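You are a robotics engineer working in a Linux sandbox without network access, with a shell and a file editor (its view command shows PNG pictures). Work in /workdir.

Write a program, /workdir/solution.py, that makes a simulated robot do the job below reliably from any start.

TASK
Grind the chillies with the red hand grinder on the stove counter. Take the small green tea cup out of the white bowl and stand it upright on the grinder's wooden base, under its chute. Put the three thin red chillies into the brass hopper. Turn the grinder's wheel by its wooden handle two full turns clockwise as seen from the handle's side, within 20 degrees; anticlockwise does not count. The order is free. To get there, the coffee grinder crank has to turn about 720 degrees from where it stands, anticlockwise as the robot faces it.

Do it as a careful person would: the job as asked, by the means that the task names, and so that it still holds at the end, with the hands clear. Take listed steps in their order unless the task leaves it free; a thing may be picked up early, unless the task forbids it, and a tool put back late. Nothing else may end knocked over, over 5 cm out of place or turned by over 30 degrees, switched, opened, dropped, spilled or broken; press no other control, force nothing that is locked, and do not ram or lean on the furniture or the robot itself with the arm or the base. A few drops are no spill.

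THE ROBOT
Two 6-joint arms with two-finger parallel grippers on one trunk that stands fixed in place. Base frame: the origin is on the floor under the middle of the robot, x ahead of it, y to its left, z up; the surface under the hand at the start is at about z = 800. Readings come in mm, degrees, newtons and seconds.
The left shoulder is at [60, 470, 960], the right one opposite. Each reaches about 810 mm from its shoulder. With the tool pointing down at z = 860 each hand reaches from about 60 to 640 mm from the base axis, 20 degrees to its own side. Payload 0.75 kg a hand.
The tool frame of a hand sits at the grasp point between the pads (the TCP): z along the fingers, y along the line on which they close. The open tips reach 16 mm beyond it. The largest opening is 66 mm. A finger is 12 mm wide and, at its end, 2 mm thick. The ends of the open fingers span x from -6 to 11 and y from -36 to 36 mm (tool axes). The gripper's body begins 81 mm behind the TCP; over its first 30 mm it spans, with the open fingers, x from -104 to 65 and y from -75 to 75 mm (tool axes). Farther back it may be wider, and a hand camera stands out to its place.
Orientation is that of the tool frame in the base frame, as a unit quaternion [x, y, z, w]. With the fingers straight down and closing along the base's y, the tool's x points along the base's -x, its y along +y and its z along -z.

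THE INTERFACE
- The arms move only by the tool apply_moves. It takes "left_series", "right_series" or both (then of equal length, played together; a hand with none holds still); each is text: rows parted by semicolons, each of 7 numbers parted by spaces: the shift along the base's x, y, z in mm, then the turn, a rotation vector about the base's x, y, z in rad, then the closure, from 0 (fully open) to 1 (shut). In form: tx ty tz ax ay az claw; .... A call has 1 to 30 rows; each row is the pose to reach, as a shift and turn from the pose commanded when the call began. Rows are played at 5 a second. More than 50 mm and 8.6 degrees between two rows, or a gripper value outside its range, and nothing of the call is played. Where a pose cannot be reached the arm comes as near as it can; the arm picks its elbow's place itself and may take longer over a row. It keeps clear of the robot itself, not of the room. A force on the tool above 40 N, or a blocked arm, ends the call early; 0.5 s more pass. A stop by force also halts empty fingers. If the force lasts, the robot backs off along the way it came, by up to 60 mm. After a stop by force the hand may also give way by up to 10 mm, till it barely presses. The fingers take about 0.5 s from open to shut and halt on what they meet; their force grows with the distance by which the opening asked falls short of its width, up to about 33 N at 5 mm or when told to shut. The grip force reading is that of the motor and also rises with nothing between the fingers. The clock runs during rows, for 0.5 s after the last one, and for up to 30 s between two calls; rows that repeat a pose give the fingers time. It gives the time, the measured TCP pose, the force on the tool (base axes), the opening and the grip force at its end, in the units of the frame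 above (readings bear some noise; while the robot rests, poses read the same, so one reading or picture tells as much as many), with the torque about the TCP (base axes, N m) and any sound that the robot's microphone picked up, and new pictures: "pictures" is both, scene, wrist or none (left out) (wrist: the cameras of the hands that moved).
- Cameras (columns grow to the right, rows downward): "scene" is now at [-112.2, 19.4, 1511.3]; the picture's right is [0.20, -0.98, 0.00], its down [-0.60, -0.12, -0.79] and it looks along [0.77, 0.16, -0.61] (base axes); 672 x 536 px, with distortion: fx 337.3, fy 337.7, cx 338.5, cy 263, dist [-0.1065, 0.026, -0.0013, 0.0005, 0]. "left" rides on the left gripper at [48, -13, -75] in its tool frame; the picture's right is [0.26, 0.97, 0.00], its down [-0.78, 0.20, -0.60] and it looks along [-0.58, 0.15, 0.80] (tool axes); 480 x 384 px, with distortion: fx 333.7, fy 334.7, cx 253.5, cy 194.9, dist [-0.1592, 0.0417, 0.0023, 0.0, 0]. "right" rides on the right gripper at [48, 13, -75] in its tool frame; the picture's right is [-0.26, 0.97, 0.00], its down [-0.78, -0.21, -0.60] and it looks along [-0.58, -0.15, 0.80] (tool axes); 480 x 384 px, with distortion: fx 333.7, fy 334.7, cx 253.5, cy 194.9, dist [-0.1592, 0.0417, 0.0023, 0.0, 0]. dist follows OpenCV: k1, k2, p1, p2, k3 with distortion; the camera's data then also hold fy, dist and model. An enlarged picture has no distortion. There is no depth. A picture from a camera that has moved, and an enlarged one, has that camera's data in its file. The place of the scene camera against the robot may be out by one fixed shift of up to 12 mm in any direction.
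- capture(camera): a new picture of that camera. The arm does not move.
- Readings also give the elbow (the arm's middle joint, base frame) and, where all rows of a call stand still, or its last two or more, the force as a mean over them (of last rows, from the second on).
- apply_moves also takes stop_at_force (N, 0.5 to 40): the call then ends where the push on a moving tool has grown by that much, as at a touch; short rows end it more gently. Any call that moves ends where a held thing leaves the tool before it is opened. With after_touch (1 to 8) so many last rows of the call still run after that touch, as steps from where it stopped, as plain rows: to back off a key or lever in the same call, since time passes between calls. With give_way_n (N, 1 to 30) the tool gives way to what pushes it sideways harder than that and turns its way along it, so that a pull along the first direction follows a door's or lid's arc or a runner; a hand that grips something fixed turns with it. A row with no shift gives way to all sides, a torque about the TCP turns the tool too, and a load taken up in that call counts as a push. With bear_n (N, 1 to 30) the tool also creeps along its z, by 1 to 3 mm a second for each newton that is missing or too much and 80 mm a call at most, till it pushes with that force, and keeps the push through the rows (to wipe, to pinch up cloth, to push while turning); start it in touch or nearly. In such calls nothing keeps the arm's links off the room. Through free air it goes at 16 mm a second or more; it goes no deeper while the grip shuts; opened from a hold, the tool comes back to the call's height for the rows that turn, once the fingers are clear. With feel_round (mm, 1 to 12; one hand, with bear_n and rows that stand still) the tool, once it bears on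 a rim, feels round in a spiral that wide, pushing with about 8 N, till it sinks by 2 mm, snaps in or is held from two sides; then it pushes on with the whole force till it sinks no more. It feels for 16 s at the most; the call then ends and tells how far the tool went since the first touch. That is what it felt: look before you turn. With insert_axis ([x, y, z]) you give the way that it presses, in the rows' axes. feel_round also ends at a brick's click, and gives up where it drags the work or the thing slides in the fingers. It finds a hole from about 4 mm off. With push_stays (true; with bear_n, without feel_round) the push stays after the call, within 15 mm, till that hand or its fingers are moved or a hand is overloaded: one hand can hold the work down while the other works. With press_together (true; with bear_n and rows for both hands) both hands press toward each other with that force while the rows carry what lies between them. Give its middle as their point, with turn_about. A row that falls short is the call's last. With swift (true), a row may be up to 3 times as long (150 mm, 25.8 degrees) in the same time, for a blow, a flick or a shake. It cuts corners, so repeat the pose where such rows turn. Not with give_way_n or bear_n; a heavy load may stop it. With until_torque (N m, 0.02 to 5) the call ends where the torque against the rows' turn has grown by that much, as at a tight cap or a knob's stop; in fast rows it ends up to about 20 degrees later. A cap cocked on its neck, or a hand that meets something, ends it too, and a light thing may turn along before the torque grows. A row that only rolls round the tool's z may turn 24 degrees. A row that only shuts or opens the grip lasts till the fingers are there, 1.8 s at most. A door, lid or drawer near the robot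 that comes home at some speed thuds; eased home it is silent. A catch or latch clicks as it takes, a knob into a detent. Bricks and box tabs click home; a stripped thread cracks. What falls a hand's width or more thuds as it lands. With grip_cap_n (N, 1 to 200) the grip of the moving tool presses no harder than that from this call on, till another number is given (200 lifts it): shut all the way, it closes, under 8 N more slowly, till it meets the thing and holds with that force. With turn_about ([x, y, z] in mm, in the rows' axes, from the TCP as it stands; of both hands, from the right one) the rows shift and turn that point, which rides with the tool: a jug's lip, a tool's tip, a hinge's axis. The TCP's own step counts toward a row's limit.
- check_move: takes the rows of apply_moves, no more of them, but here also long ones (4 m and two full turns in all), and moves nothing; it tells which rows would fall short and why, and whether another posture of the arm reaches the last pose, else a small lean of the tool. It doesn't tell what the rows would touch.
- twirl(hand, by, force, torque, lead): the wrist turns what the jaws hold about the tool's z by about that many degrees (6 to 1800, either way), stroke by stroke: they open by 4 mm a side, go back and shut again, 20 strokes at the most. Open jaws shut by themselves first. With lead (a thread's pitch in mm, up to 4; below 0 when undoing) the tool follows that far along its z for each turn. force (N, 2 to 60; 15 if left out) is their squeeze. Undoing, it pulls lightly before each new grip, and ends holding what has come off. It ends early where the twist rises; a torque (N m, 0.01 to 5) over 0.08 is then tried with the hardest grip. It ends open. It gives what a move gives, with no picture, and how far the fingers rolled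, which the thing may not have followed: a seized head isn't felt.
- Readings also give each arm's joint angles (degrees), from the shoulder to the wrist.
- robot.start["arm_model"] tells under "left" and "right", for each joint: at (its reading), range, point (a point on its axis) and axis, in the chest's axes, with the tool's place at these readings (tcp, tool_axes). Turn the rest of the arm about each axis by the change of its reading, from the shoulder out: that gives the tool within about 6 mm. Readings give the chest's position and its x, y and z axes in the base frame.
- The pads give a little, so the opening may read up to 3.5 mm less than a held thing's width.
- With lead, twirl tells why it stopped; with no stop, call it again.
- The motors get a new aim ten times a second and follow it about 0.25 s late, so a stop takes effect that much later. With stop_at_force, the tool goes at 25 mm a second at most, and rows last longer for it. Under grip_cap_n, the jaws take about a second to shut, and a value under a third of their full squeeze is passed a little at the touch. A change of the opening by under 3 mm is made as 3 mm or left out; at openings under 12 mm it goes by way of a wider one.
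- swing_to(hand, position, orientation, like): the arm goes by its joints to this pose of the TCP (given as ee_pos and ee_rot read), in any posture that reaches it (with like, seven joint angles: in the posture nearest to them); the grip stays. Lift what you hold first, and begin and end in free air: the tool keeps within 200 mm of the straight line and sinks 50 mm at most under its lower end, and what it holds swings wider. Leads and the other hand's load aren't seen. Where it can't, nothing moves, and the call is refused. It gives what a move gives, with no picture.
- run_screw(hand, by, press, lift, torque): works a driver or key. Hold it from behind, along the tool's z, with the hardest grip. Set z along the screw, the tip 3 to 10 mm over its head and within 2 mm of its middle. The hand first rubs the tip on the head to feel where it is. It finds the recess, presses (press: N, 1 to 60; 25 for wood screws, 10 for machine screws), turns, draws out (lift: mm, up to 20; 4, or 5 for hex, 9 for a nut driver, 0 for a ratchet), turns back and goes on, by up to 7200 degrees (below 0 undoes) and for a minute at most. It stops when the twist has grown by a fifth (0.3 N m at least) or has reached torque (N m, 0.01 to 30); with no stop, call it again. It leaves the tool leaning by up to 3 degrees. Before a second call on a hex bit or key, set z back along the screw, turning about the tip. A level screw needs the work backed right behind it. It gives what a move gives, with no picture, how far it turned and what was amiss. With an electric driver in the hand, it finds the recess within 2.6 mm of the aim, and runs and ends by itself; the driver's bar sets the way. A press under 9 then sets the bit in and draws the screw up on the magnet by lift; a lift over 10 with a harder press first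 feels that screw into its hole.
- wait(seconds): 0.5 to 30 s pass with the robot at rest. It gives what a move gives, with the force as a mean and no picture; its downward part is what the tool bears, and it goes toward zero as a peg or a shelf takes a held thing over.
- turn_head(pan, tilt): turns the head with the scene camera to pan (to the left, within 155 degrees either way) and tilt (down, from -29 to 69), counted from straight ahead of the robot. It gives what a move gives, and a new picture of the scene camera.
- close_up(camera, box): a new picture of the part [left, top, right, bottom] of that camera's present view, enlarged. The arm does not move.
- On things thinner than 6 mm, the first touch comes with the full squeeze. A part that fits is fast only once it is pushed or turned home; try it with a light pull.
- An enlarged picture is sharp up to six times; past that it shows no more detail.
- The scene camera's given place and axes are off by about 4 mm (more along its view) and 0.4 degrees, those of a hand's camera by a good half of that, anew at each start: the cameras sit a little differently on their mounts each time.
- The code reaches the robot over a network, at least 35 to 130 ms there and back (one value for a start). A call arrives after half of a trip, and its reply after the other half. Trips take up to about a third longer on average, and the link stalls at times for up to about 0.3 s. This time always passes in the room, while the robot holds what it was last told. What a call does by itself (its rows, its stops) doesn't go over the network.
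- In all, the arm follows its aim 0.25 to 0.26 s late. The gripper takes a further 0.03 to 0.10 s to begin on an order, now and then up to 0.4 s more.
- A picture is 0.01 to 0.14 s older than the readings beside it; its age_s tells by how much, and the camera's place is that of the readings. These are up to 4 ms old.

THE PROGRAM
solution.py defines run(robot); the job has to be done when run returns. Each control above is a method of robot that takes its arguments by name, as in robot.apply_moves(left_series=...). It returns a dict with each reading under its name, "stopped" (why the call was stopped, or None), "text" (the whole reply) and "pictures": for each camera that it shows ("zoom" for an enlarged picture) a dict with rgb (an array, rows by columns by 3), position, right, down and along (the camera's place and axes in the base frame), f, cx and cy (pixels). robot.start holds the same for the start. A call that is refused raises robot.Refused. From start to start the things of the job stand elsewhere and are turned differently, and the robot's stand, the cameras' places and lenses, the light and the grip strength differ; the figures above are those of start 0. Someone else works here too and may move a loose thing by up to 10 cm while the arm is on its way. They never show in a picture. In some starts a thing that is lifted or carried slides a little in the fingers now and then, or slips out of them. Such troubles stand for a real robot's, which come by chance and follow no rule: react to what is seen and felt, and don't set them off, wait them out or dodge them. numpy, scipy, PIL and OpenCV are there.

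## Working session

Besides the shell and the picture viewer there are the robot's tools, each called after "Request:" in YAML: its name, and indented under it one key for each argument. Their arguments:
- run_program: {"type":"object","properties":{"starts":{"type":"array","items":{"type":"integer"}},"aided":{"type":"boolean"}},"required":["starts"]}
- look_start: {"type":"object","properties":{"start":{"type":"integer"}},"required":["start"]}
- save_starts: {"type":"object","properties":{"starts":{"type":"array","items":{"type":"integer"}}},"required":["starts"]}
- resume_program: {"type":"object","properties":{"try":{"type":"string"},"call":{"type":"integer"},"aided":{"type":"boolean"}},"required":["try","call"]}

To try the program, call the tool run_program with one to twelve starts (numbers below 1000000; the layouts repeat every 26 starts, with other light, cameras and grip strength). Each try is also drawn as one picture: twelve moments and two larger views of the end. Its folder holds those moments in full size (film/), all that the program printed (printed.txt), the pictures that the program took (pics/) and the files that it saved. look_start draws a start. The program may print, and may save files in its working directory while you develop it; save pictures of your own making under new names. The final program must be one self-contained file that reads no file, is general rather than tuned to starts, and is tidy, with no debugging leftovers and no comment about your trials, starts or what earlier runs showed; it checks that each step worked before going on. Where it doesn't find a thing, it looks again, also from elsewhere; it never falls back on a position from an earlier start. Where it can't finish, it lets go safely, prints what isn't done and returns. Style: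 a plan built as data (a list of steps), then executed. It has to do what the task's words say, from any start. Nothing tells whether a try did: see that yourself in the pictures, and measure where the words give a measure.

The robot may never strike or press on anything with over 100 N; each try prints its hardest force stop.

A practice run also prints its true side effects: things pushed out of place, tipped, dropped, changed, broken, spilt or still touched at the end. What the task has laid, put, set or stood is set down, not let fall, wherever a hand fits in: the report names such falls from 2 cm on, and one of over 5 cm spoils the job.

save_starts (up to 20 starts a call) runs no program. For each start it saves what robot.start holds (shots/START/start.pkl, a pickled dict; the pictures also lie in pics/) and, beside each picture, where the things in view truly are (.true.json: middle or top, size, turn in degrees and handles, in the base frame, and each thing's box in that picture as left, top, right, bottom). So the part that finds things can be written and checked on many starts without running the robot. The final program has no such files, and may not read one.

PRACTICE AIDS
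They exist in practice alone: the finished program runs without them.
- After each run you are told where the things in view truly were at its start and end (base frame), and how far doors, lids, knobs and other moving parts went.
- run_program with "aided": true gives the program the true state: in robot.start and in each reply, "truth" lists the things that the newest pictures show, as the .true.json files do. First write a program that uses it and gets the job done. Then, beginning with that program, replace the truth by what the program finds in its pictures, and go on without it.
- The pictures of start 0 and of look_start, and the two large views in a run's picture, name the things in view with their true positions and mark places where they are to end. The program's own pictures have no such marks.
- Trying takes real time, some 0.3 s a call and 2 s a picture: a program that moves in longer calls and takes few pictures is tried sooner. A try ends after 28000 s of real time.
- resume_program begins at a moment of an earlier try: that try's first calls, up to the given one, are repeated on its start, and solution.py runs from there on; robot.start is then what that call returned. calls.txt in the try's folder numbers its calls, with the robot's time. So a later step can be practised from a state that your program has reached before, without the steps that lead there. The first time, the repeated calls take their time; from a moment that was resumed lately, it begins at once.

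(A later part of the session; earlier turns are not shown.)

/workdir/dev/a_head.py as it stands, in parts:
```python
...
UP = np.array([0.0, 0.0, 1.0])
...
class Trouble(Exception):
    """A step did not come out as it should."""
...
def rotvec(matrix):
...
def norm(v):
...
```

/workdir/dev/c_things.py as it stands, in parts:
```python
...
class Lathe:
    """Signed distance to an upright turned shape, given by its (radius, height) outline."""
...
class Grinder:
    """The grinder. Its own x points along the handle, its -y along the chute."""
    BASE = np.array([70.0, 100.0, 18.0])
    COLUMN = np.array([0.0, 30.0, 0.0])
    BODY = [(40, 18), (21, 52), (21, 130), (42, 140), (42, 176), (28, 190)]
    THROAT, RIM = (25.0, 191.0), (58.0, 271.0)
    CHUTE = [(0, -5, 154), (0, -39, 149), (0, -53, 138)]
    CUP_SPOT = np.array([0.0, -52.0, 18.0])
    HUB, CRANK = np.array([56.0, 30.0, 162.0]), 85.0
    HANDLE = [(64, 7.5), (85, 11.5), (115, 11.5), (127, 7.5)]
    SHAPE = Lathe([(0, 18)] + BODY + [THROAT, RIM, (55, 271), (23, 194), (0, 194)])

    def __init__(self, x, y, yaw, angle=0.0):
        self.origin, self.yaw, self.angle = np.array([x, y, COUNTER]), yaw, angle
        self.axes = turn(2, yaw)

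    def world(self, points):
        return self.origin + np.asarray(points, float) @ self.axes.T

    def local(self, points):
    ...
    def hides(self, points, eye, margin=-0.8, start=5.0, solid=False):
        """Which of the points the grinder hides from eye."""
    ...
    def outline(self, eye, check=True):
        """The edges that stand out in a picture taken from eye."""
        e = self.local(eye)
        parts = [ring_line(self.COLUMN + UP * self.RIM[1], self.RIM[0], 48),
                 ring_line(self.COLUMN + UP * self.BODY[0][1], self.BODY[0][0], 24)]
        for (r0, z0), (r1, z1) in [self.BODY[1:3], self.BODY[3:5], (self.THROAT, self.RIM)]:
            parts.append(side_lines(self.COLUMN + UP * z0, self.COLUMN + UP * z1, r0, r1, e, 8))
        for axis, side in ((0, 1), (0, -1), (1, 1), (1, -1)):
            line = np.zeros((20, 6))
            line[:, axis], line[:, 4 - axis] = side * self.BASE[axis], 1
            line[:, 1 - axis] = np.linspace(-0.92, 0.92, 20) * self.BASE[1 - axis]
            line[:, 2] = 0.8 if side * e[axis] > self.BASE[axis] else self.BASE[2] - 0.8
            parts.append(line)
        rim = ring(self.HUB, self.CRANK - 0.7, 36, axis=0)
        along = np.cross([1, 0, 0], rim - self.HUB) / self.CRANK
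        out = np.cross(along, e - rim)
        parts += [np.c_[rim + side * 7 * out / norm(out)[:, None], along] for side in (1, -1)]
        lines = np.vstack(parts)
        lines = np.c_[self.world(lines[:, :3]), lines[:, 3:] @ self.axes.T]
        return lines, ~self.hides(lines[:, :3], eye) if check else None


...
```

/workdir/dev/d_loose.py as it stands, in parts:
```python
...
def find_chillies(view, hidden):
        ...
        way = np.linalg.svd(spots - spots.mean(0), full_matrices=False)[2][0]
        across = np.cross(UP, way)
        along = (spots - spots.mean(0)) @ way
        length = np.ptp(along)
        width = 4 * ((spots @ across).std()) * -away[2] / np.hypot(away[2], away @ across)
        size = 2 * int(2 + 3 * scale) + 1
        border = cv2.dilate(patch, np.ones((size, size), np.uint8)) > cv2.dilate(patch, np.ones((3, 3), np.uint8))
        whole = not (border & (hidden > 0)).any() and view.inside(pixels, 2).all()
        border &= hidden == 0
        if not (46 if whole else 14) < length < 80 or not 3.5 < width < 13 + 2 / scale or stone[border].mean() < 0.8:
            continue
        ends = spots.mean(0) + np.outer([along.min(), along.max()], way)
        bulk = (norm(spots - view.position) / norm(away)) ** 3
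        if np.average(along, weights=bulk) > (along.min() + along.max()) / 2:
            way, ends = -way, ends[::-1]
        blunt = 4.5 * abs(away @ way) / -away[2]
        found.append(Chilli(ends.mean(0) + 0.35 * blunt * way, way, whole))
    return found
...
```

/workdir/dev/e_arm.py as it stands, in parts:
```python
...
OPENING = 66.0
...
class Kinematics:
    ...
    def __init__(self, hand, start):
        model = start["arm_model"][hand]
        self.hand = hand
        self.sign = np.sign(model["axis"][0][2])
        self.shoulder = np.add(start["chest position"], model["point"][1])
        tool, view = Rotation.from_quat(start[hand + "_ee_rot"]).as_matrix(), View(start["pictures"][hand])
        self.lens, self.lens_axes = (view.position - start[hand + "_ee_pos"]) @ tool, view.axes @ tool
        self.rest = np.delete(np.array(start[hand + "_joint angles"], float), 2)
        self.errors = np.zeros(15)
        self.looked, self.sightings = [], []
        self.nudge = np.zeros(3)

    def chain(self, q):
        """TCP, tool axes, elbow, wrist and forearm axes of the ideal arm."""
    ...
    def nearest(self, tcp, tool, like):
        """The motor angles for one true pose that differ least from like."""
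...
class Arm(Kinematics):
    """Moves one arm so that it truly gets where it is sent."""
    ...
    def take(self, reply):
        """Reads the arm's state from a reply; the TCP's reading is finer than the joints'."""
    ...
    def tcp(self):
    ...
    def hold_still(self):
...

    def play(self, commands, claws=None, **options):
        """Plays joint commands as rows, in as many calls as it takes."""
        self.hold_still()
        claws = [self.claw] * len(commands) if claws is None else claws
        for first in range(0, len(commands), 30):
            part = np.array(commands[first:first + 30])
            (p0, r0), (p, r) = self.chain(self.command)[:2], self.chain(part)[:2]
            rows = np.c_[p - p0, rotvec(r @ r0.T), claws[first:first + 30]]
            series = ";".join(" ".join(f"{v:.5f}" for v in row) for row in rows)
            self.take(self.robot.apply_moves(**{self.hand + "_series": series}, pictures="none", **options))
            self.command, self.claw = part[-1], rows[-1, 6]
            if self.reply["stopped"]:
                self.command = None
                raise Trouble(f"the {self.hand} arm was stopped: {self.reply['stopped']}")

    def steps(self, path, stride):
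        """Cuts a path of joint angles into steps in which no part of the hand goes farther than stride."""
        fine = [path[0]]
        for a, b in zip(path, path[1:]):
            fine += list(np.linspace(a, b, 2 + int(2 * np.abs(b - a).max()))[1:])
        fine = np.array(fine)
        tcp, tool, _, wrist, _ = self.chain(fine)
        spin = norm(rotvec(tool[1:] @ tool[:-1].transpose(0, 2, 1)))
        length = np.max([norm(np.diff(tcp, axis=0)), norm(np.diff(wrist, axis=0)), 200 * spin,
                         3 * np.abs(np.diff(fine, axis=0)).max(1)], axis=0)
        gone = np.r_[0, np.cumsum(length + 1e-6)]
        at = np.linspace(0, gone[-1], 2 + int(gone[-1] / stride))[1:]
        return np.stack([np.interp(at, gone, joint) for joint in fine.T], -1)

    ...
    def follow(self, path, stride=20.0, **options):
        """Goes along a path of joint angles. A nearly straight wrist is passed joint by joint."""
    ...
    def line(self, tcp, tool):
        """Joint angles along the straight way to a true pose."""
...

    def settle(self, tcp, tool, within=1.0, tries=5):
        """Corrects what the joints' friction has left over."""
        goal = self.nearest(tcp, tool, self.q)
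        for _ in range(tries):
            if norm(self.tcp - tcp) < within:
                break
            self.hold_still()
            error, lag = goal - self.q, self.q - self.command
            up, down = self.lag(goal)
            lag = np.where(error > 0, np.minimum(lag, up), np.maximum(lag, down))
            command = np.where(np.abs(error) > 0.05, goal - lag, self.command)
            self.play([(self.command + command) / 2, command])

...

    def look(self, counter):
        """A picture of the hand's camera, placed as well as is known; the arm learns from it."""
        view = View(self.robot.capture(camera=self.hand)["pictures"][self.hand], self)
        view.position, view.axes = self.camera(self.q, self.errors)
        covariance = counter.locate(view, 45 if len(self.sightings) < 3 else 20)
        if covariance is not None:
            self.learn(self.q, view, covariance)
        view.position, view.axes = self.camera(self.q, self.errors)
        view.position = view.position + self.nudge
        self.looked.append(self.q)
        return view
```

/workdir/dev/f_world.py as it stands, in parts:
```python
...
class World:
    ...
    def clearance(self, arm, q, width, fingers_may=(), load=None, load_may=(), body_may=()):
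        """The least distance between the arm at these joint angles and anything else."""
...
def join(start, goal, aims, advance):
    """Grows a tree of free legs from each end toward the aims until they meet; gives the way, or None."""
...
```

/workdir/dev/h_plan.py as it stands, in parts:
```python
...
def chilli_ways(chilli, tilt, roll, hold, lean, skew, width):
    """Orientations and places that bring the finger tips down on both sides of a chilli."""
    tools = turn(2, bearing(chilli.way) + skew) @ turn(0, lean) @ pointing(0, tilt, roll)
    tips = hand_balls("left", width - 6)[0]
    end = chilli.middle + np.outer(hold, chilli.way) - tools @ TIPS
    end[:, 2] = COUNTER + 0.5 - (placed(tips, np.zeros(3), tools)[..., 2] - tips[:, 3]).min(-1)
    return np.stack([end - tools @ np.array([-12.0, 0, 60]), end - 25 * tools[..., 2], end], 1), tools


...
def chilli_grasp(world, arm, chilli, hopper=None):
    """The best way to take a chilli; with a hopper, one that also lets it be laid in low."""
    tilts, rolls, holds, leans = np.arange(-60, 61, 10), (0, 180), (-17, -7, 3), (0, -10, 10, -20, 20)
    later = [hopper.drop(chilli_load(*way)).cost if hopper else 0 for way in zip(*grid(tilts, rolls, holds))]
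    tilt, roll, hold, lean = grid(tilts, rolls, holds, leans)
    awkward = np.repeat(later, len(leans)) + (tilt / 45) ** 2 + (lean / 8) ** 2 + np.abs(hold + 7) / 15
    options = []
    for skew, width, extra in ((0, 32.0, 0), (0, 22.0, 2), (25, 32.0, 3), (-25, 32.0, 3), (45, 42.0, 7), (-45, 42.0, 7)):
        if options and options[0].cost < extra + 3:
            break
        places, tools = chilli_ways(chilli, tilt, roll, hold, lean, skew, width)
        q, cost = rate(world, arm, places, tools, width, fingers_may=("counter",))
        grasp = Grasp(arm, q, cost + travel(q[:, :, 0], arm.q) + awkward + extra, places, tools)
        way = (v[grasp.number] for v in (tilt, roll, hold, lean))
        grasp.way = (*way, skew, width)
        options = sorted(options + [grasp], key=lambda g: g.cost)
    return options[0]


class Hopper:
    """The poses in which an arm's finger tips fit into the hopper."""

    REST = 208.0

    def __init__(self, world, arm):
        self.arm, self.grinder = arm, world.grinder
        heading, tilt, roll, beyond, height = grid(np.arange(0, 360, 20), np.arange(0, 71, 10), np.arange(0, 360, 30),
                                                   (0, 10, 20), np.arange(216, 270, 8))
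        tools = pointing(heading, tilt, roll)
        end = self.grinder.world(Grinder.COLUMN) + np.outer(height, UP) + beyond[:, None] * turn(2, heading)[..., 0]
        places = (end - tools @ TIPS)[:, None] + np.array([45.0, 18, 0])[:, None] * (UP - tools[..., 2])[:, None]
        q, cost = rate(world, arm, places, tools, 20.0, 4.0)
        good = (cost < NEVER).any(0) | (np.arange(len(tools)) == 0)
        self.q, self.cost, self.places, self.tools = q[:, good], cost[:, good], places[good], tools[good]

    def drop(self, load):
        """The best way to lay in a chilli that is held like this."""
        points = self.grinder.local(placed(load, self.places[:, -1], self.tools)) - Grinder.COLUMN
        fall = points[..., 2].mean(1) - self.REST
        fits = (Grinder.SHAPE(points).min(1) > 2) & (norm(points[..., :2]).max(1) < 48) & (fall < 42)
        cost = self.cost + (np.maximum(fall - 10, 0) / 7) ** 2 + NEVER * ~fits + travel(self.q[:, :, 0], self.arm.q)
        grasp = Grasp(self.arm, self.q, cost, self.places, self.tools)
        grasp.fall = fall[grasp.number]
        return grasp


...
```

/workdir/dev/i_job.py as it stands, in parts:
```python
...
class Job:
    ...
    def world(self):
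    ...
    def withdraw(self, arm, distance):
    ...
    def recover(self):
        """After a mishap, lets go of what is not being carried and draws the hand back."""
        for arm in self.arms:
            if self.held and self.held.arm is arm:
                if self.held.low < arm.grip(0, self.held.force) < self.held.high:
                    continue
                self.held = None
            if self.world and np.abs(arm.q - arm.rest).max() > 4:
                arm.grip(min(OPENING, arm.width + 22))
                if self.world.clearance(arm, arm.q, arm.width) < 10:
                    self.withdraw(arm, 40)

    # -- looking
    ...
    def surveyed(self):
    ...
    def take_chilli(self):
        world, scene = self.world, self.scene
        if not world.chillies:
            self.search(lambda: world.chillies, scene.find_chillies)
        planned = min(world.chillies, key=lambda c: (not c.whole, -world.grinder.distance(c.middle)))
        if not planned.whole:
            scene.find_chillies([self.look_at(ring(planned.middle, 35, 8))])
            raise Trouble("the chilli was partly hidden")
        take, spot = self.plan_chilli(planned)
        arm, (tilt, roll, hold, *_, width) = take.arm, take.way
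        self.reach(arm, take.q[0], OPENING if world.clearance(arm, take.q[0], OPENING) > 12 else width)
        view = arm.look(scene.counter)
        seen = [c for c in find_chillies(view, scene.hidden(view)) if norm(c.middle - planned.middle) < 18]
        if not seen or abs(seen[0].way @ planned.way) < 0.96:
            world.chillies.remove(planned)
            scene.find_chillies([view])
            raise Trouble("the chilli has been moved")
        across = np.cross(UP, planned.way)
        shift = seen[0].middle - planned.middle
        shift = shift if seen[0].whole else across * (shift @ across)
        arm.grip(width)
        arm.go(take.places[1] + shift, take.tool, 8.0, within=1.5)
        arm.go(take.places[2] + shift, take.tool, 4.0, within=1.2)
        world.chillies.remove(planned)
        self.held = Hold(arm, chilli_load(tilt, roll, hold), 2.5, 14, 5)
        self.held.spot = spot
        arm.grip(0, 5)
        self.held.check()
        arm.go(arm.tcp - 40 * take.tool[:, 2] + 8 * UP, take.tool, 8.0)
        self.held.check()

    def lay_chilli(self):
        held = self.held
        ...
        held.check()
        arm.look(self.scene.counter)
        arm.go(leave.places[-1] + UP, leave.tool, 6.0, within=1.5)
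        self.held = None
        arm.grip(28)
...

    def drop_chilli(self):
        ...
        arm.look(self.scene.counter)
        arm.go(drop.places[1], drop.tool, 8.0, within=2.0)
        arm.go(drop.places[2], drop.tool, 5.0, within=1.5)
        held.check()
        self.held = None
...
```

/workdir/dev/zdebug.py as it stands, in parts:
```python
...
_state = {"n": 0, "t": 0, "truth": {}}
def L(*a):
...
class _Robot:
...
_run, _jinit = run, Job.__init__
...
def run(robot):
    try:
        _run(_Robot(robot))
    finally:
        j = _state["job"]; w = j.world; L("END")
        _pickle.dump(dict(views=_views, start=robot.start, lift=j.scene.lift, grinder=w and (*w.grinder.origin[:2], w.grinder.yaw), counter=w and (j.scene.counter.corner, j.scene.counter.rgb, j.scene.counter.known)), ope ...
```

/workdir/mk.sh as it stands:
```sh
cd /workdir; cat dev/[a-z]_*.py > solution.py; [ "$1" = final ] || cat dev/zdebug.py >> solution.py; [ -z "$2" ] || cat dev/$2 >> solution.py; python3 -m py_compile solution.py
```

View /workdir/m0.png

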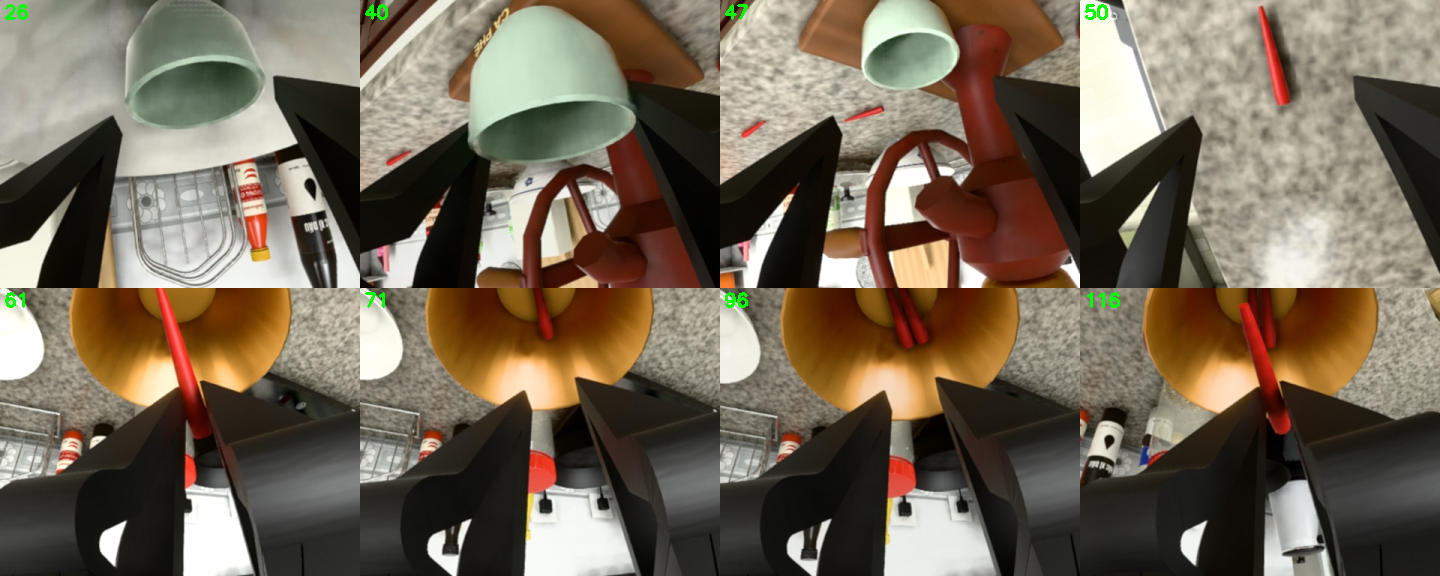

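```bash
cd /workdir; cat > ed.py <<'E'
def sub(f,a,b):
    f='/workdir/dev/'+f;s=open(f).read(); assert s.count(a)==1,(f,a,s.count(a)); open(f,'w').write(s.replace(a,b))
def between(f,a,b,new):
    f='/workdir/dev/'+f;s=open(f).read(); i=s.index(a); j=s.index(b,i) if b else len(s); open(f,'w').write(s[:i]+new+s[j:])
E
python3 - <<'E'
from ed import *
between('e_arm.py','    def play(self','    def steps(self','''    def play(self, commands, **options):
        """Plays joint commands as rows, in as many calls as it takes."""
        self.hold_still()
        commands = [*self.steps([self.command, commands[0]], 27.0), *commands[1:]]
        for first in range(0, len(commands), 30):
            part = np.array(commands[first:first + 30])
            (p0, r0), (p, r) = self.chain(self.command)[:2], self.chain(part)[:2]
            rows = np.c_[p - p0, rotvec(r @ r0.T), np.full(len(part), self.claw)]
            series = ";".join(" ".join(f"{v:.5f}" for v in row) for row in rows)
            try:
                self.take(self.robot.apply_moves(**{self.hand + "_series": series}, pictures="none", **options))
            except self.robot.Refused as refusal:
                raise Trouble(f"the {self.hand} arm cannot move so: {refusal}")
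            self.command = None if self.reply["stopped"] else part[-1]
            if self.reply["stopped"]:
                raise Trouble(f"the {self.hand} arm was stopped: {self.reply['stopped']}")

''')
between('e_arm.py','    def settle(self','    def look(self','''    def settle(self, tcp, tool, within, tries=4):
        """Corrects what the joints' friction has left over, without pressing hard on what may be in the way."""
        goal = self.nearest(tcp, tool, self.q)
        up, down = self.lag(goal)
        for _ in range(tries):
            if norm(self.tcp - tcp) < within:
                break
            self.hold_still()
            error, lag = goal - self.q, self.q - self.command
            lag = np.where(error > 0, np.clip(lag, up - 0.6, up), np.clip(lag, down, down + 0.6))
            self.play([np.where(np.abs(error) > 0.05, goal - lag, self.command)] * 2)

    def go(self, tcp, tool=None, stride=10.0, within=None, tries=4):
        tool = self.tool if tool is None else tool
        self.follow(self.line(tcp, tool), stride)
        if within:
            self.settle(tcp, tool, within, tries)

    def grip(self, width, cap=200.0):
        """Brings the fingers to that opening, pressing no harder than cap; gives the opening reached."""
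        self.hold_still()
        self.claw = 1 - width / OPENING
        self.play([self.command] * (1 if width else 3), grip_cap_n=cap)
        return self.width

''')
sub('c_things.py','THROAT, RIM, (55, 271), (23, 194), (0, 194)]','THROAT, RIM, (55, 271), (26, 202), (0, 202)]')
sub('h_plan.py','REST = 208.0','REST = 217.0')
sub('h_plan.py','np.arange(216, 270, 8))','np.arange(232, 282, 7))')
sub('h_plan.py','''    return np.stack([end - tools @ np.array([-12.0, 0, 60]), end - 25 * tools[..., 2], end], 1), tools''',
'''    return np.stack([chilli.middle - tools @ np.array([-14.0, 0, 76]), end - 22 * tools[..., 2], end], 1), tools''')
sub('h_plan.py','(Grinder.SHAPE(points).min(1) > 2) & (norm(points[..., :2]).max(1) < 48) & (fall < 42)','(Grinder.SHAPE(points).min(1) > 3) & (norm(points[..., :2]).max(1) < 48) & (fall < 38)\n        fits &= points[..., 2].min(1) > self.REST')
sub('h_plan.py','holds, leans = np.arange(-60, 61, 10), (0, 180), (-17, -7, 3)','holds, leans = np.arange(-60, 61, 10), (0, 180), (-18, -9, 0)')
sub('h_plan.py','np.abs(hold + 7) / 15','np.abs(hold + 13) / 6')
sub('d_loose.py','''        border &= hidden == 0
''','''        whole, border = whole or length > 57, border & (hidden == 0)
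''')
sub('i_job.py','''        arm.go(take.places[1] + shift, take.tool, 8.0, within=1.5)
        arm.go(take.places[2] + shift, take.tool, 4.0, within=1.2)
''','''        arm.go(take.places[1] + shift, take.tool, 10.0, within=2.5)
        self.touch_counter(arm, take.places[2] + shift, take.tool)
''')
sub('i_job.py','''        arm.go(leave.places[-1] + UP, leave.tool, 6.0, within=1.5)
''','''        arm.go(leave.places[-1] + 2 * UP, leave.tool, 6.0)
''')
sub('i_job.py','''    def lay_chilli(self):''','''    def touch_counter(self, arm, place, tool):
        """Brings the finger tips to the counter, where they are to stay without pressing on it."""
        arm.go(place - 1.5 * UP, tool, 4.0, within=2.5, tries=1)
        arm.go(np.r_[place[:2], max(arm.tcp[2], place[2] - 1.5) + 1.0], tool, 1.0)

    def lay_chilli(self):''')
sub('i_job.py','''        arm.go(drop.places[1], drop.tool, 8.0, within=2.0)
        arm.go(drop.places[2], drop.tool, 5.0, within=1.5)
''','''        arm.go(drop.places[1], drop.tool, 8.0, within=2.5)
        arm.go(drop.places[2], drop.tool, 5.0, within=3.0, tries=1)
''')
sub('i_job.py','''            if self.world and np.abs(arm.q - arm.rest).max() > 4:
                arm.grip(min(OPENING, arm.width + 22))
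                if self.world.clearance(arm, arm.q, arm.width) < 10:
                    self.withdraw(arm, 40)
''','''            if arm.claw == 1:
                arm.grip(min(OPENING, arm.width + 22))
            if self.surveyed() and self.world.clearance(arm, arm.q, arm.width) < 6:
                self.withdraw(arm, 40)
''')
sub('i_job.py','''            raise Trouble("the chilli was partly hidden")
''','''            near = [c for c in world.chillies if norm(c.middle - planned.middle) < 45]
            if not near:
                raise Trouble("what looked like a chilli is none")
            planned = near[0]
''')
sub('zdebug.py','''    try:
        _run(_Robot(robot))
''','''    try:
        _run(_Robot(robot))
    except Exception:
        L(_tb.format_exc()); print("CRASH", _tb.format_exc().strip().split("\\n")[-1])
''')
E
cat > dev/only_crank.py <<'E'
PLAN = [PLAN[0], PLAN[3][:3] + (3,)]
_fo = Arm.follow
def _follow(s, path, stride=20.0, **k):
    _fo(s, path, stride, **k)
    if s.claw == 1:
        g = _state["job"].world.grinder; l = g.local(s.tcp + s.tool @ [2.5, 0, 0]) - g.HUB
        L("arc ang %.1f r %.1f x %.1f" % (np.degrees(np.arctan2(l[2], -l[1])), norm(l[1:]), l[0] + 56), s.width, s.force, "truth", _state.get("ang"))
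Arm.follow = _follow
_ga = _Robot.__getattr__
def _ga2(s, name):
    f = _ga(s, name)
    def call(**k):
        if name == "apply_moves" and k.get("grip_cap_n") is None and any(v.split(";")[0].endswith("1.00000") for v in k.values() if isinstance(v, str)): k["pictures"] = "both"
        r = f(**k); T = r.get("truth") or []
        for t in (T["things"] if isinstance(T, dict) else T):
            if "now" in t and "crank" in t["name"]: _state["ang"] = t["now"]
        return r
    return call
_Robot.__getattr__ = _ga2
E
sh mk.sh dev only_crank.py
```

```text
(no output)
```

Request:
run_program:
  starts: [14]
  aided: true

```text
start 14: the program ran to its end; ended at 322 s after 136 calls; force stops 0; side effects: none; picture: runs/012_start14/film.png
truly, at the start (base frame, mm): tea cup middle [685.0, -136.0, 837.0], turned -90.0 degrees; coffee grinder chute top [411.0, -71.0, 818.0], turned -42.0 degrees; chilli middle [511.0, -341.0, 805.0], turned 171.0 degrees; coffee grinder middle [446.0, -32.0, 936.0], turned -42.0 degrees; chilli middle [490.0, 173.0, 805.0], turned -59.0 degrees; chilli middle [487.0, -224.0, 805.0], turned 119.0 degrees; coffee grinder crank middle [501.0, -60.0, 962.0], turned to 0.1 degrees (shut 0.0, open 360.0)
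truly, at the end (base frame, mm): tea cup middle [685.0, -136.0, 837.0], turned -90.0 degrees; coffee grinder chute top [411.0, -71.0, 818.0], turned -42.0 degrees; chilli middle [511.0, -341.0, 805.0], turned 171.0 degrees; coffee grinder middle [446.0, -32.0, 936.0], turned -42.0 degrees; chilli middle [490.0, 173.0, 805.0], turned -59.0 degrees; chilli middle [487.0, -224.0, 805.0], turned 119.0 degrees; coffee grinder crank middle [501.0, -60.0, 962.0], turned to -718.2 degrees (shut 0.0, open 360.0)
truly, parts that move: coffee grinder crank turns from 0 (shut) to 360 (open) degrees: 0.1 at the start, -718.2 to 0.1 on the way, -718.2 at the end
```

```bash
cd /workdir; cut -c1-170 runs/012_start14/log.txt | grep -v "route\|settle\|check_gr" | sed 's/sightings//' | head -70
```

```text
 10     1 find_cup True [ 704.7 -132.6  814. ] (6s)
 10     1 find_chillies ['[ 501.8 -220.8] 120 True', '[502.5 180.3] -58 True', '[ 526.6 -338.7] 171 True'] 
 10     1 survey [459.4 -26.7 800. ] -42.0 lift 2.0 jars [array([753. , 167.7, 800. ])] bowl [ 700.6 -131.3  800. ] (16s)
 11     1 read_wheel -0.2 (5s)
 11     1 plan 115 R79:30/30 R149:30/135 R229:15/180 R269:30/210 R329:15/255 R399:45/345 R449:30/45 R509:30/135 R589:15/180 R629:30/210 R689:15/255 R719:15/330 
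 14    14 look right  1 err [13.8 -3.5  2.1 -0.3  0.3 -0.2  1.8  0.3 -1.4] nudge [ 0.2 -0.   0. ] 
 16    19 look right  2 err [16.2 -3.2  2.3 -0.4  0.5 -0.6  1.7  0.6 -1.6] nudge [ 0.2 -0.2  0.5] 
 19    29 look right  3 err [16.2 -3.4  0.3 -0.4  0.4 -0.8  1.7  0.9 -1.6] nudge [-0.2 -0.  -0. ] 
 20    31 grip ('right', (48.0,), 47.9) 
 25    43 grip ('right', (0, 12), 19.2) (6s)
 26    48 arc ang 38.5 r 82.4 x 101.4 19.6 [  0.2  -2.3 -12.2] truth -38.8
 27    53 FORCE right [-24.1, -13.5, -10.1]
 27    53 arc ang 78.0 r 80.3 x 101.5 19.6 [-24.1 -13.5 -10.1] truth -78.5
 28    55 grip ('right', (48.0,), 48.6) (4s)
 29    56 stroke right 1 -0-80 (102s)
 35    72 grip ('right', (0, 12), 18.9) (7s)
 36    75 arc ang 113.4 r 88.2 x 99.4 18.9 [-1.4 -2.9 -1.3] truth -111.5
 37    79 arc ang 147.9 r 86.7 x 100.0 18.9 [-21.9 -13.3   1.2] truth -144.9
 38    81 grip ('right', (48.0,), 47.9) (5s)
 39    83 stroke right 1 80-150 (64s)
 43    91 grip ('right', (0, 12), 19.9) (7s)
 44    95 arc ang -168.2 r 85.1 x 113.1 19.9 [ 3.2  1.9 -2.7] truth -190.6
 45   100 arc ang -129.4 r 86.4 x 113.4 19.9 [-23.1 -13.7   0.3] truth -228.2
 46   102 grip ('right', (48.0,), 47.9) 
 47   104 FORCE right [24.4, 14.1, -1.1]
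 47   104 stroke right 1 150-230 (53s)
 51   112 grip ('right', (0, 12), 19.9) (6s)
 52   116 arc ang -89.4 r 88.8 x 99.2 19.9 [-23.4 -12.2   0.1] truth -269.1
 53   118 grip ('right', (48.0,), 47.9) 
 54   119 FORCE right [25.7, 13.3, -1.6]
 54   119 stroke right 1 230-270 (32s)
 60   132 grip ('right', (0, 12), 19.9) (7s)
 62   141 arc ang -32.4 r 90.3 x 112.5 19.9 [-20.4 -13.7  -6. ] truth -329.3
 63   143 grip ('right', (48.0,), 47.9) (5s)
 64   144 stroke right -1 270-330 (64s)
 71   162 grip ('right', (0, 12), 20.6) (8s)
 72   165 arc ang 2.2 r 83.7 x 112.2 20.6 [  3.    3.4 -11.1] truth -363.7
 73   170 arc ang 35.9 r 82.1 x 112.3 20.3 [ 4.5 -0.8  4. ] truth -398.8
 74   172 grip ('right', (48.0,), 48.3) (5s)
 75   173 stroke right 1 330-400 (73s)
 82   190 grip ('right', (0, 12), 19.2) (6s)
 83   196 FORCE right [-24.7, -14.0, -9.1]
 83   196 arc ang 88.6 r 79.7 x 100.1 19.2 [-24.7 -14.   -9.1] truth -448.2
 84   198 grip ('right', (48.0,), 48.3) (5s)
 85   200 stroke right -1 400-450 (65s)
 94   218 grip ('right', (0, 12), 19.2) (8s)
 95   224 arc ang 148.4 r 85.8 x 100.8 19.2 [-16.7 -10.8   2.2] truth -506.0
 96   226 grip ('right', (48.0,), 48.3) (5s)
 97   228 stroke right 1 450-510 (73s)
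101   236 grip ('right', (0, 12), 19.9) (9s)
102   240 arc ang -167.7 r 85.1 x 111.9 19.9 [ 6.6  5.  -3.2] truth -551.0
103   246 FORCE right [-24.6, -13.9, 0.5]
103   246 arc ang -128.4 r 87.1 x 112.4 19.9 [-24.6 -13.9   0.5] truth -589.1
104   247 grip ('right', (48.0,), 47.9) (6s)
105   249 stroke right 1 510-590 (69s)
111   259 grip ('right', (0, 12), 20.6) (8s)
112   264 arc ang -90.1 r 88.0 x 100.1 20.3 [-3.2 -3.3  2. ] truth -627.9
113   264 grip ('right', (48.0,), 48.3) 
114   266 stroke right 1 590-630 (47s)
120   280 grip ('right', (0, 12), 20.3) (8s)
122   288 arc ang -31.8 r 89.8 x 113.2 20.3 [-18.2 -11.6  -5.1] truth -688.1
123   290 grip ('right', (48.0,), 48.3) (5s)
124   292 stroke right -1 630-690 (72s)
131   310 grip ('right', (0, 12), 19.2) (9s)
132   314 arc ang -3.3 r 86.7 x 99.1 19.2 [  1.8   0.  -10.8] truth -718.1
133   316 grip ('right', (48.0,), 48.3) (4s)
134   317 stroke right 1 690-720 (68s)
136   322 read_wheel 718.2 
136   322 END
```

```bash
cd /workdir; python3 - <<'E'
from ed import *
sub('c_things.py','''        lines = np.c_[self.world(lines[:, :3]), lines[:, 3:] @ self.axes.T]
        return lines, ~self.hides(lines[:, :3], eye) if check else None
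''','''        seen = ~self.hides(self.world(lines[:, :3]), eye) if check else None
        return np.c_[self.world(self.ROUNDED * lines[:, :3]), lines[:, 3:] @ self.axes.T], seen
''')
sub('c_things.py','''    SHAPE = Lathe([(0, 18)]''','''    ROUNDED = 0.99
    SHAPE = Lathe([(0, 18)]''')
E
sh mk.sh; nproc
```

```text
2
```

Request:
run_program:
  starts: [4,7,19,20]

```text
start 4: the program ran to its end; ended at 474 s after 216 calls; force stops 0; side effects: chilli was let fall 3 cm into its place; picture: runs/013_start4/film.png
truly, at the start (base frame, mm): tea cup middle [685.0, -136.0, 837.0], turned -90.0 degrees; coffee grinder chute top [468.0, 30.0, 818.0], turned -90.0 degrees; chilli middle [581.0, -315.0, 805.0], turned 109.0 degrees; coffee grinder middle [520.0, 30.0, 936.0], turned -90.0 degrees; chilli middle [557.0, 251.0, 805.0], turned 51.0 degrees; chilli middle [539.0, -199.0, 805.0], turned 66.0 degrees; coffee grinder crank middle [537.0, -29.0, 962.0], turned to 0.1 degrees (shut 0.0, open 360.0)
truly, at the end (base frame, mm): tea cup middle [464.0, 31.0, 841.0], turned -121.0 degrees; coffee grinder chute top [468.0, 30.0, 818.0], turned -90.0 degrees; chilli middle [549.0, 26.0, 1017.0], turned 132.0 degrees; coffee grinder middle [520.0, 30.0, 936.0], turned -90.0 degrees; chilli middle [550.0, 34.0, 1019.0], turned 149.0 degrees; chilli middle [566.0, 54.0, 1034.0], turned -124.0 degrees; coffee grinder crank middle [537.0, -30.0, 961.0], turned to -716.8 degrees (shut 0.0, open 360.0)
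truly, parts that move: coffee grinder crank turns from 0 (shut) to 360 (open) degrees: 0.1 at the start, -716.8 to 1.5 on the way, -716.8 at the end; hob right zone button slides from 0 (shut) to 2 (open) mm: -0 at the start, -0 to -0 on the way, -0 at the end; hob plus button slides from 0 (shut) to 2 (open) mm: -0 at the start, -0 to -0 on the way, -0 at the end; hob power button slides from 0 (shut) to 2 (open) mm: -0 at the start, -0 to -0 on the way, -0 at the end; hob minus button slides from 0 (shut) to 2 (open) mm: -0 at the start, -0 to -0 on the way, -0 at the end; kettle switch turns from 0 (shut) to 14 (open) degrees: 0 at the start, 0 to 0 on the way, 0 at the end; kettle lid turns from 0 (shut) to 82 (open) degrees: -0 at the start, -0 to -0 on the way, -0 at the end
While trying to put the chillies into the hopper: the fingers hold nothing.
While trying to put the chillies into the hopper: the left arm does not reach that far.

start 7: the program ran to its end; ended at 1478 s after 603 calls; force stops 0; side effects: chilli was let fall 2 cm into its place; picture: runs/013_start7/film.png
truly, at the start (base frame, mm): tea cup middle [635.0, -186.0, 837.0], turned -90.0 degrees; coffee grinder chute top [400.0, -26.0, 818.0], turned -149.0 degrees; chilli middle [493.0, -314.0, 805.0], turned 155.0 degrees; coffee grinder middle [427.0, -70.0, 936.0], turned -149.0 degrees; chilli middle [441.0, 103.0, 805.0], turned -145.0 degrees; chilli middle [511.0, -254.0, 805.0], turned -170.0 degrees; coffee grinder crank middle [384.0, -116.0, 962.0], turned to 0.1 degrees (shut 0.0, open 360.0); hob plus button middle [600.0, 520.0, 860.0], slid to -0.0 (shut 0.0, open 2.0); hob right zone button middle [600.0, 390.0, 860.0], slid to -0.0 (shut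 0.0, open 2.0); hob power button middle [600.0, 590.0, 860.0], slid to -0.0 (shut 0.0, open 2.0)
truly, at the end (base frame, mm): tea cup middle [399.0, -28.0, 841.0], turned -64.0 degrees; coffee grinder chute top [400.0, -26.0, 818.0], turned -149.0 degrees; chilli middle [440.0, -97.0, 1017.0], turned -149.0 degrees; coffee grinder middle [426.0, -70.0, 936.0], turned -149.0 degrees; chilli middle [450.0, -101.0, 1019.0], turned -134.0 degrees; coffee grinder crank middle [384.0, -116.0, 962.0], turned to -717.3 degrees (shut 0.0, open 360.0); hob plus button middle [600.0, 520.0, 860.0], slid to -0.0 (shut 0.0, open 2.0); hob right zone button middle [600.0, 390.0, 860.0], slid to -0.0 (shut 0.0, open 2.0); hob power button middle [600.0, 590.0, 860.0], slid to -0.0 (shut 0.0, open 2.0)
truly, parts that move: coffee grinder crank turns from 0 (shut) to 360 (open) degrees: 0.1 at the start, -717.3 to 0.1 on the way, -717.3 at the end; hob plus button slides from 0 (shut) to 2 (open) mm: -0 at the start, -0 to -0 on the way, -0 at the end; hob right zone button slides from 0 (shut) to 2 (open) mm: -0 at the start, -0 to -0 on the way, -0 at the end; hob power button slides from 0 (shut) to 2 (open) mm: -0 at the start, -0 to -0 on the way, -0 at the end; hob minus button slides from 0 (shut) to 2 (open) mm: -0 at the start, -0 to -0 on the way, -0 at the end
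While trying to stand the cup under the chute: the cup has been moved.
While trying to put the chillies into the hopper: the right arm was stopped: stopped in row 8 (right hand): the held thing left the tool; the commanded pose is now the measured one.
While trying to put the chillies into the hopper: it is nowhere to be seen.
While trying to put the chillies into the hopper: the chilli has been moved.
While trying to put the chillies into the hopper: it is nowhere to be seen.
While trying to put the chillies into the hopper: it is nowhere to be seen.
While trying to put the chillies into the hopper: it is nowhere to be seen.
While trying to put the chillies into the hopper: it is nowhere to be seen.
While trying to put the chillies into the hopper: it is nowhere to be seen.
While trying to put the chillies into the hopper: it is nowhere to be seen.
While trying to put the chillies into the hopper: it is nowhere to be seen.
While trying to put the chillies into the hopper: it is nowhere to be seen.
While trying to put the chillies into the hopper: it is nowhere to be seen.
While trying to put the chillies into the hopper: it is nowhere to be seen.
While trying to put the chillies into the hopper: it is nowhere to be seen.
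While trying to put the chillies into the hopper: it is nowhere to be seen.
While trying to put the chillies into the hopper: it is nowhere to be seen.
Not done: put the chillies into the hopper.

start 19: the program ran to its end; ended at 563 s after 243 calls; force stops 0; side effects: annatto tipped; annatto was pushed out of place; picture: runs/013_start19/film.png
truly, at the start (base frame, mm): tea cup middle [635.0, -86.0, 837.0], turned -90.0 degrees; coffee grinder chute top [468.0, 113.0, 818.0], turned 33.0 degrees; chilli middle [445.0, -209.0, 805.0], turned -72.0 degrees; coffee grinder middle [440.0, 157.0, 936.0], turned 33.0 degrees; chilli middle [528.0, 339.0, 805.0], turned 150.0 degrees; chilli middle [496.0, -37.0, 805.0], turned -62.0 degrees; coffee grinder crank middle [481.0, 203.0, 962.0], turned to 0.1 degrees (shut 0.0, open 360.0); hob right zone button middle [600.0, 490.0, 860.0], slid to -0.0 (shut 0.0, open 2.0); annatto oil bottle middle [660.0, -485.0, 918.0], turned -90.0 degrees; hob plus button middle [600.0, 620.0, 860.0], slid to -0.0 (shut 0.0, open 2.0)
truly, at the end (base frame, mm): tea cup middle [470.0, 114.0, 841.0], turned -71.0 degrees; coffee grinder chute top [468.0, 113.0, 818.0], turned 33.0 degrees; chilli middle [432.0, 185.0, 1018.0], turned 124.0 degrees; coffee grinder middle [440.0, 157.0, 936.0], turned 33.0 degrees; chilli middle [424.0, 176.0, 1026.0], turned 12.0 degrees; coffee grinder crank middle [481.0, 204.0, 961.0], turned to -715.2 degrees (shut 0.0, open 360.0); stock powder jar lid middle [690.0, 208.0, 1015.0], turned -90.0 degrees; stock powder jar middle [690.0, 208.0, 912.0], turned -90.0 degrees; hob right zone button middle [600.0, 490.0, 860.0], slid to -0.0 (shut 0.0, open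 2.0); hob plus button middle [600.0, 620.0, 860.0], slid to -0.0 (shut 0.0, open 2.0); frying pan middle [786.0, 353.0, 906.0], turned -104.0 degrees; cooking wine bottle middle [830.0, 215.0, 923.0], turned -90.0 degrees
truly, parts that move: coffee grinder crank turns from 0 (shut) to 360 (open) degrees: 0.1 at the start, -715.2 to 1.2 on the way, -715.2 at the end; hob right zone button slides from 0 (shut) to 2 (open) mm: -0 at the start, -0 to -0 on the way, -0 at the end; hob plus button slides from 0 (shut) to 2 (open) mm: -0 at the start, -0 to -0 on the way, -0 at the end; hob power button slides from 0 (shut) to 2 (open) mm: -0 at the start, -0 to -0 on the way, -0 at the end; hob minus button slides from 0 (shut) to 2 (open) mm: -0 at the start, -0 to -0 on the way, -0 at the end; hob left zone button slides from 0 (shut) to 2 (open) mm: -0 at the start, -0 to -0 on the way, -0 at the end; kettle switch turns from 0 (shut) to 14 (open) degrees: 0 at the start, 0 to 0 on the way, 0 at the end; kettle lid turns from 0 (shut) to 82 (open) degrees: -0 at the start, -0 to -0 on the way, -0 at the end
While trying to put the chillies into the hopper: the left arm does not reach that far.
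While trying to put the chillies into the hopper: the fingers hold nothing.
While trying to turn the wheel twice: the wheel's handle is not to be seen.

start 20: the program ran to its end; ended at 446 s after 203 calls; force stops 3, the hardest at 40 N; side effects: none; picture: runs/013_start20/film.png
truly, at the start (base frame, mm): coffee grinder chute top [120.0, 818.0, 818.0], turned 0.0 degrees; chilli middle [403.0, 799.0, 805.0], turned -52.0 degrees; coffee grinder middle [120.0, 870.0, 936.0], turned 0.0 degrees; chilli middle [3.0, 780.0, 805.0], turned 135.0 degrees; chilli middle [227.0, 882.0, 805.0], turned 86.0 degrees; coffee grinder crank middle [179.0, 887.0, 962.0], turned to 0.1 degrees (shut 0.0, open 360.0); stock powder jar lid middle [-8.0, 1090.0, 1015.0], turned 0.0 degrees; stock powder jar middle [-8.0, 1090.0, 912.0], turned 0.0 degrees
truly, at the end (base frame, mm): tea cup middle [115.0, 811.0, 841.0], turned -129.0 degrees; coffee grinder chute top [115.0, 809.0, 818.0], turned -5.0 degrees; coffee grinder middle [120.0, 861.0, 936.0], turned -5.0 degrees; chilli middle [122.0, 893.0, 1017.0], turned 103.0 degrees; chilli middle [227.0, 882.0, 805.0], turned 86.0 degrees; coffee grinder crank middle [182.0, 895.0, 953.0], turned to -944.7 degrees (shut 0.0, open 360.0); stock powder jar lid middle [-8.0, 1090.0, 1015.0], turned 0.0 degrees; stock powder jar middle [-8.0, 1090.0, 912.0], turned 0.0 degrees
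truly, parts that move: coffee grinder crank turns from 0 (shut) to 360 (open) degrees: 0.1 at the start, -944.7 to 0.1 on the way, -944.7 at the end; hob power button slides from 0 (shut) to 2 (open) mm: -0 at the start, -0 to -0 on the way, -0 at the end; hob minus button slides from 0 (shut) to 2 (open) mm: -0 at the start, -0 to -0 on the way, -0 at the end; hob left zone button slides from 0 (shut) to 2 (open) mm: -0 at the start, -0 to -0 on the way, -0 at the end; kettle switch turns from 0 (shut) to 14 (open) degrees: 0 at the start, 0 to 0 on the way, 0 at the end; kettle lid turns from 0 (shut) to 82 (open) degrees: -0 at the start, -0 to -0 on the way, -0 at the end; hob plus button slides from 0 (shut) to 2 (open) mm: -0 at the start, -0 to -0 on the way, -0 at the end; hob right zone button slides from 0 (shut) to 2 (open) mm: -0 at the start, -0 to -0 on the way, -0 at the end
der the chute: there is no free way for the left arm.
While trying to put the chillies into the hopper: no hand can take the chilli to the hopper.
While trying to put the chillies into the hopper: no hand can take the chilli to the hopper.
While trying to put the chillies into the hopper: no hand can take the chilli to the hopper.
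While trying to put the chillies into the hopper: no hand can take the chilli to the hopper.
While trying to put the chillies into the hopper: no hand can take the chilli to the hopper.
While trying to put the chillies into the hopper: no hand can take the chilli to the hopper.
While trying to put the chillies into the hopper: no hand can take the chilli to the hopper.
While trying to put the chillies into the hopper: no hand can take the chilli to the hopper.
While trying to put the chillies into the hopper: no hand can take the chilli to the hopper.
While trying to put the chillies into the hopper: no hand can take the chilli to the hopper.
While trying to put the chillies into the hopper: no hand can take the chilli to the hopper.
While trying to put the chillies into the hopper: no hand can take the chilli to the hopper.
While trying to put the chillies into the hopper: no hand can take the chilli to the hopper.
While trying to put the chillies into the hopper: no hand can take the chilli to the hopper.
While trying to put the chillies into the hopper: no hand can take the chilli to the hopper.
While trying to put the chillies into the hopper: no hand can take the chilli to the hopper.
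While trying to put the chillies into the hopper: no hand can take the chilli to the hopper.
Not done: put the chillies into the hopper.
While trying to turn the wheel twice: the fingers did not close on the handle.
While trying to turn the wheel twice: the left arm was stopped: stopped in row 14 (left hand): the force on the tool passed its limit at 40 N (the readings are from after the stop); the commanded pose is now the measured one.
While trying to turn the wheel twice: the left arm was stopped: stopped in row 6 (left hand): the force on the tool passed its limit at 40 N (the readings are from after the stop); the commanded pose is now the measured one.
While trying to turn the wheel twice: the left arm was stopped: stopped in row 6 (left hand): the force on the tool passed its limit at 40 N (the readings are from after the stop); the commanded pose is now the measured one.
While trying to turn the wheel twice: the grinder has been moved.
```

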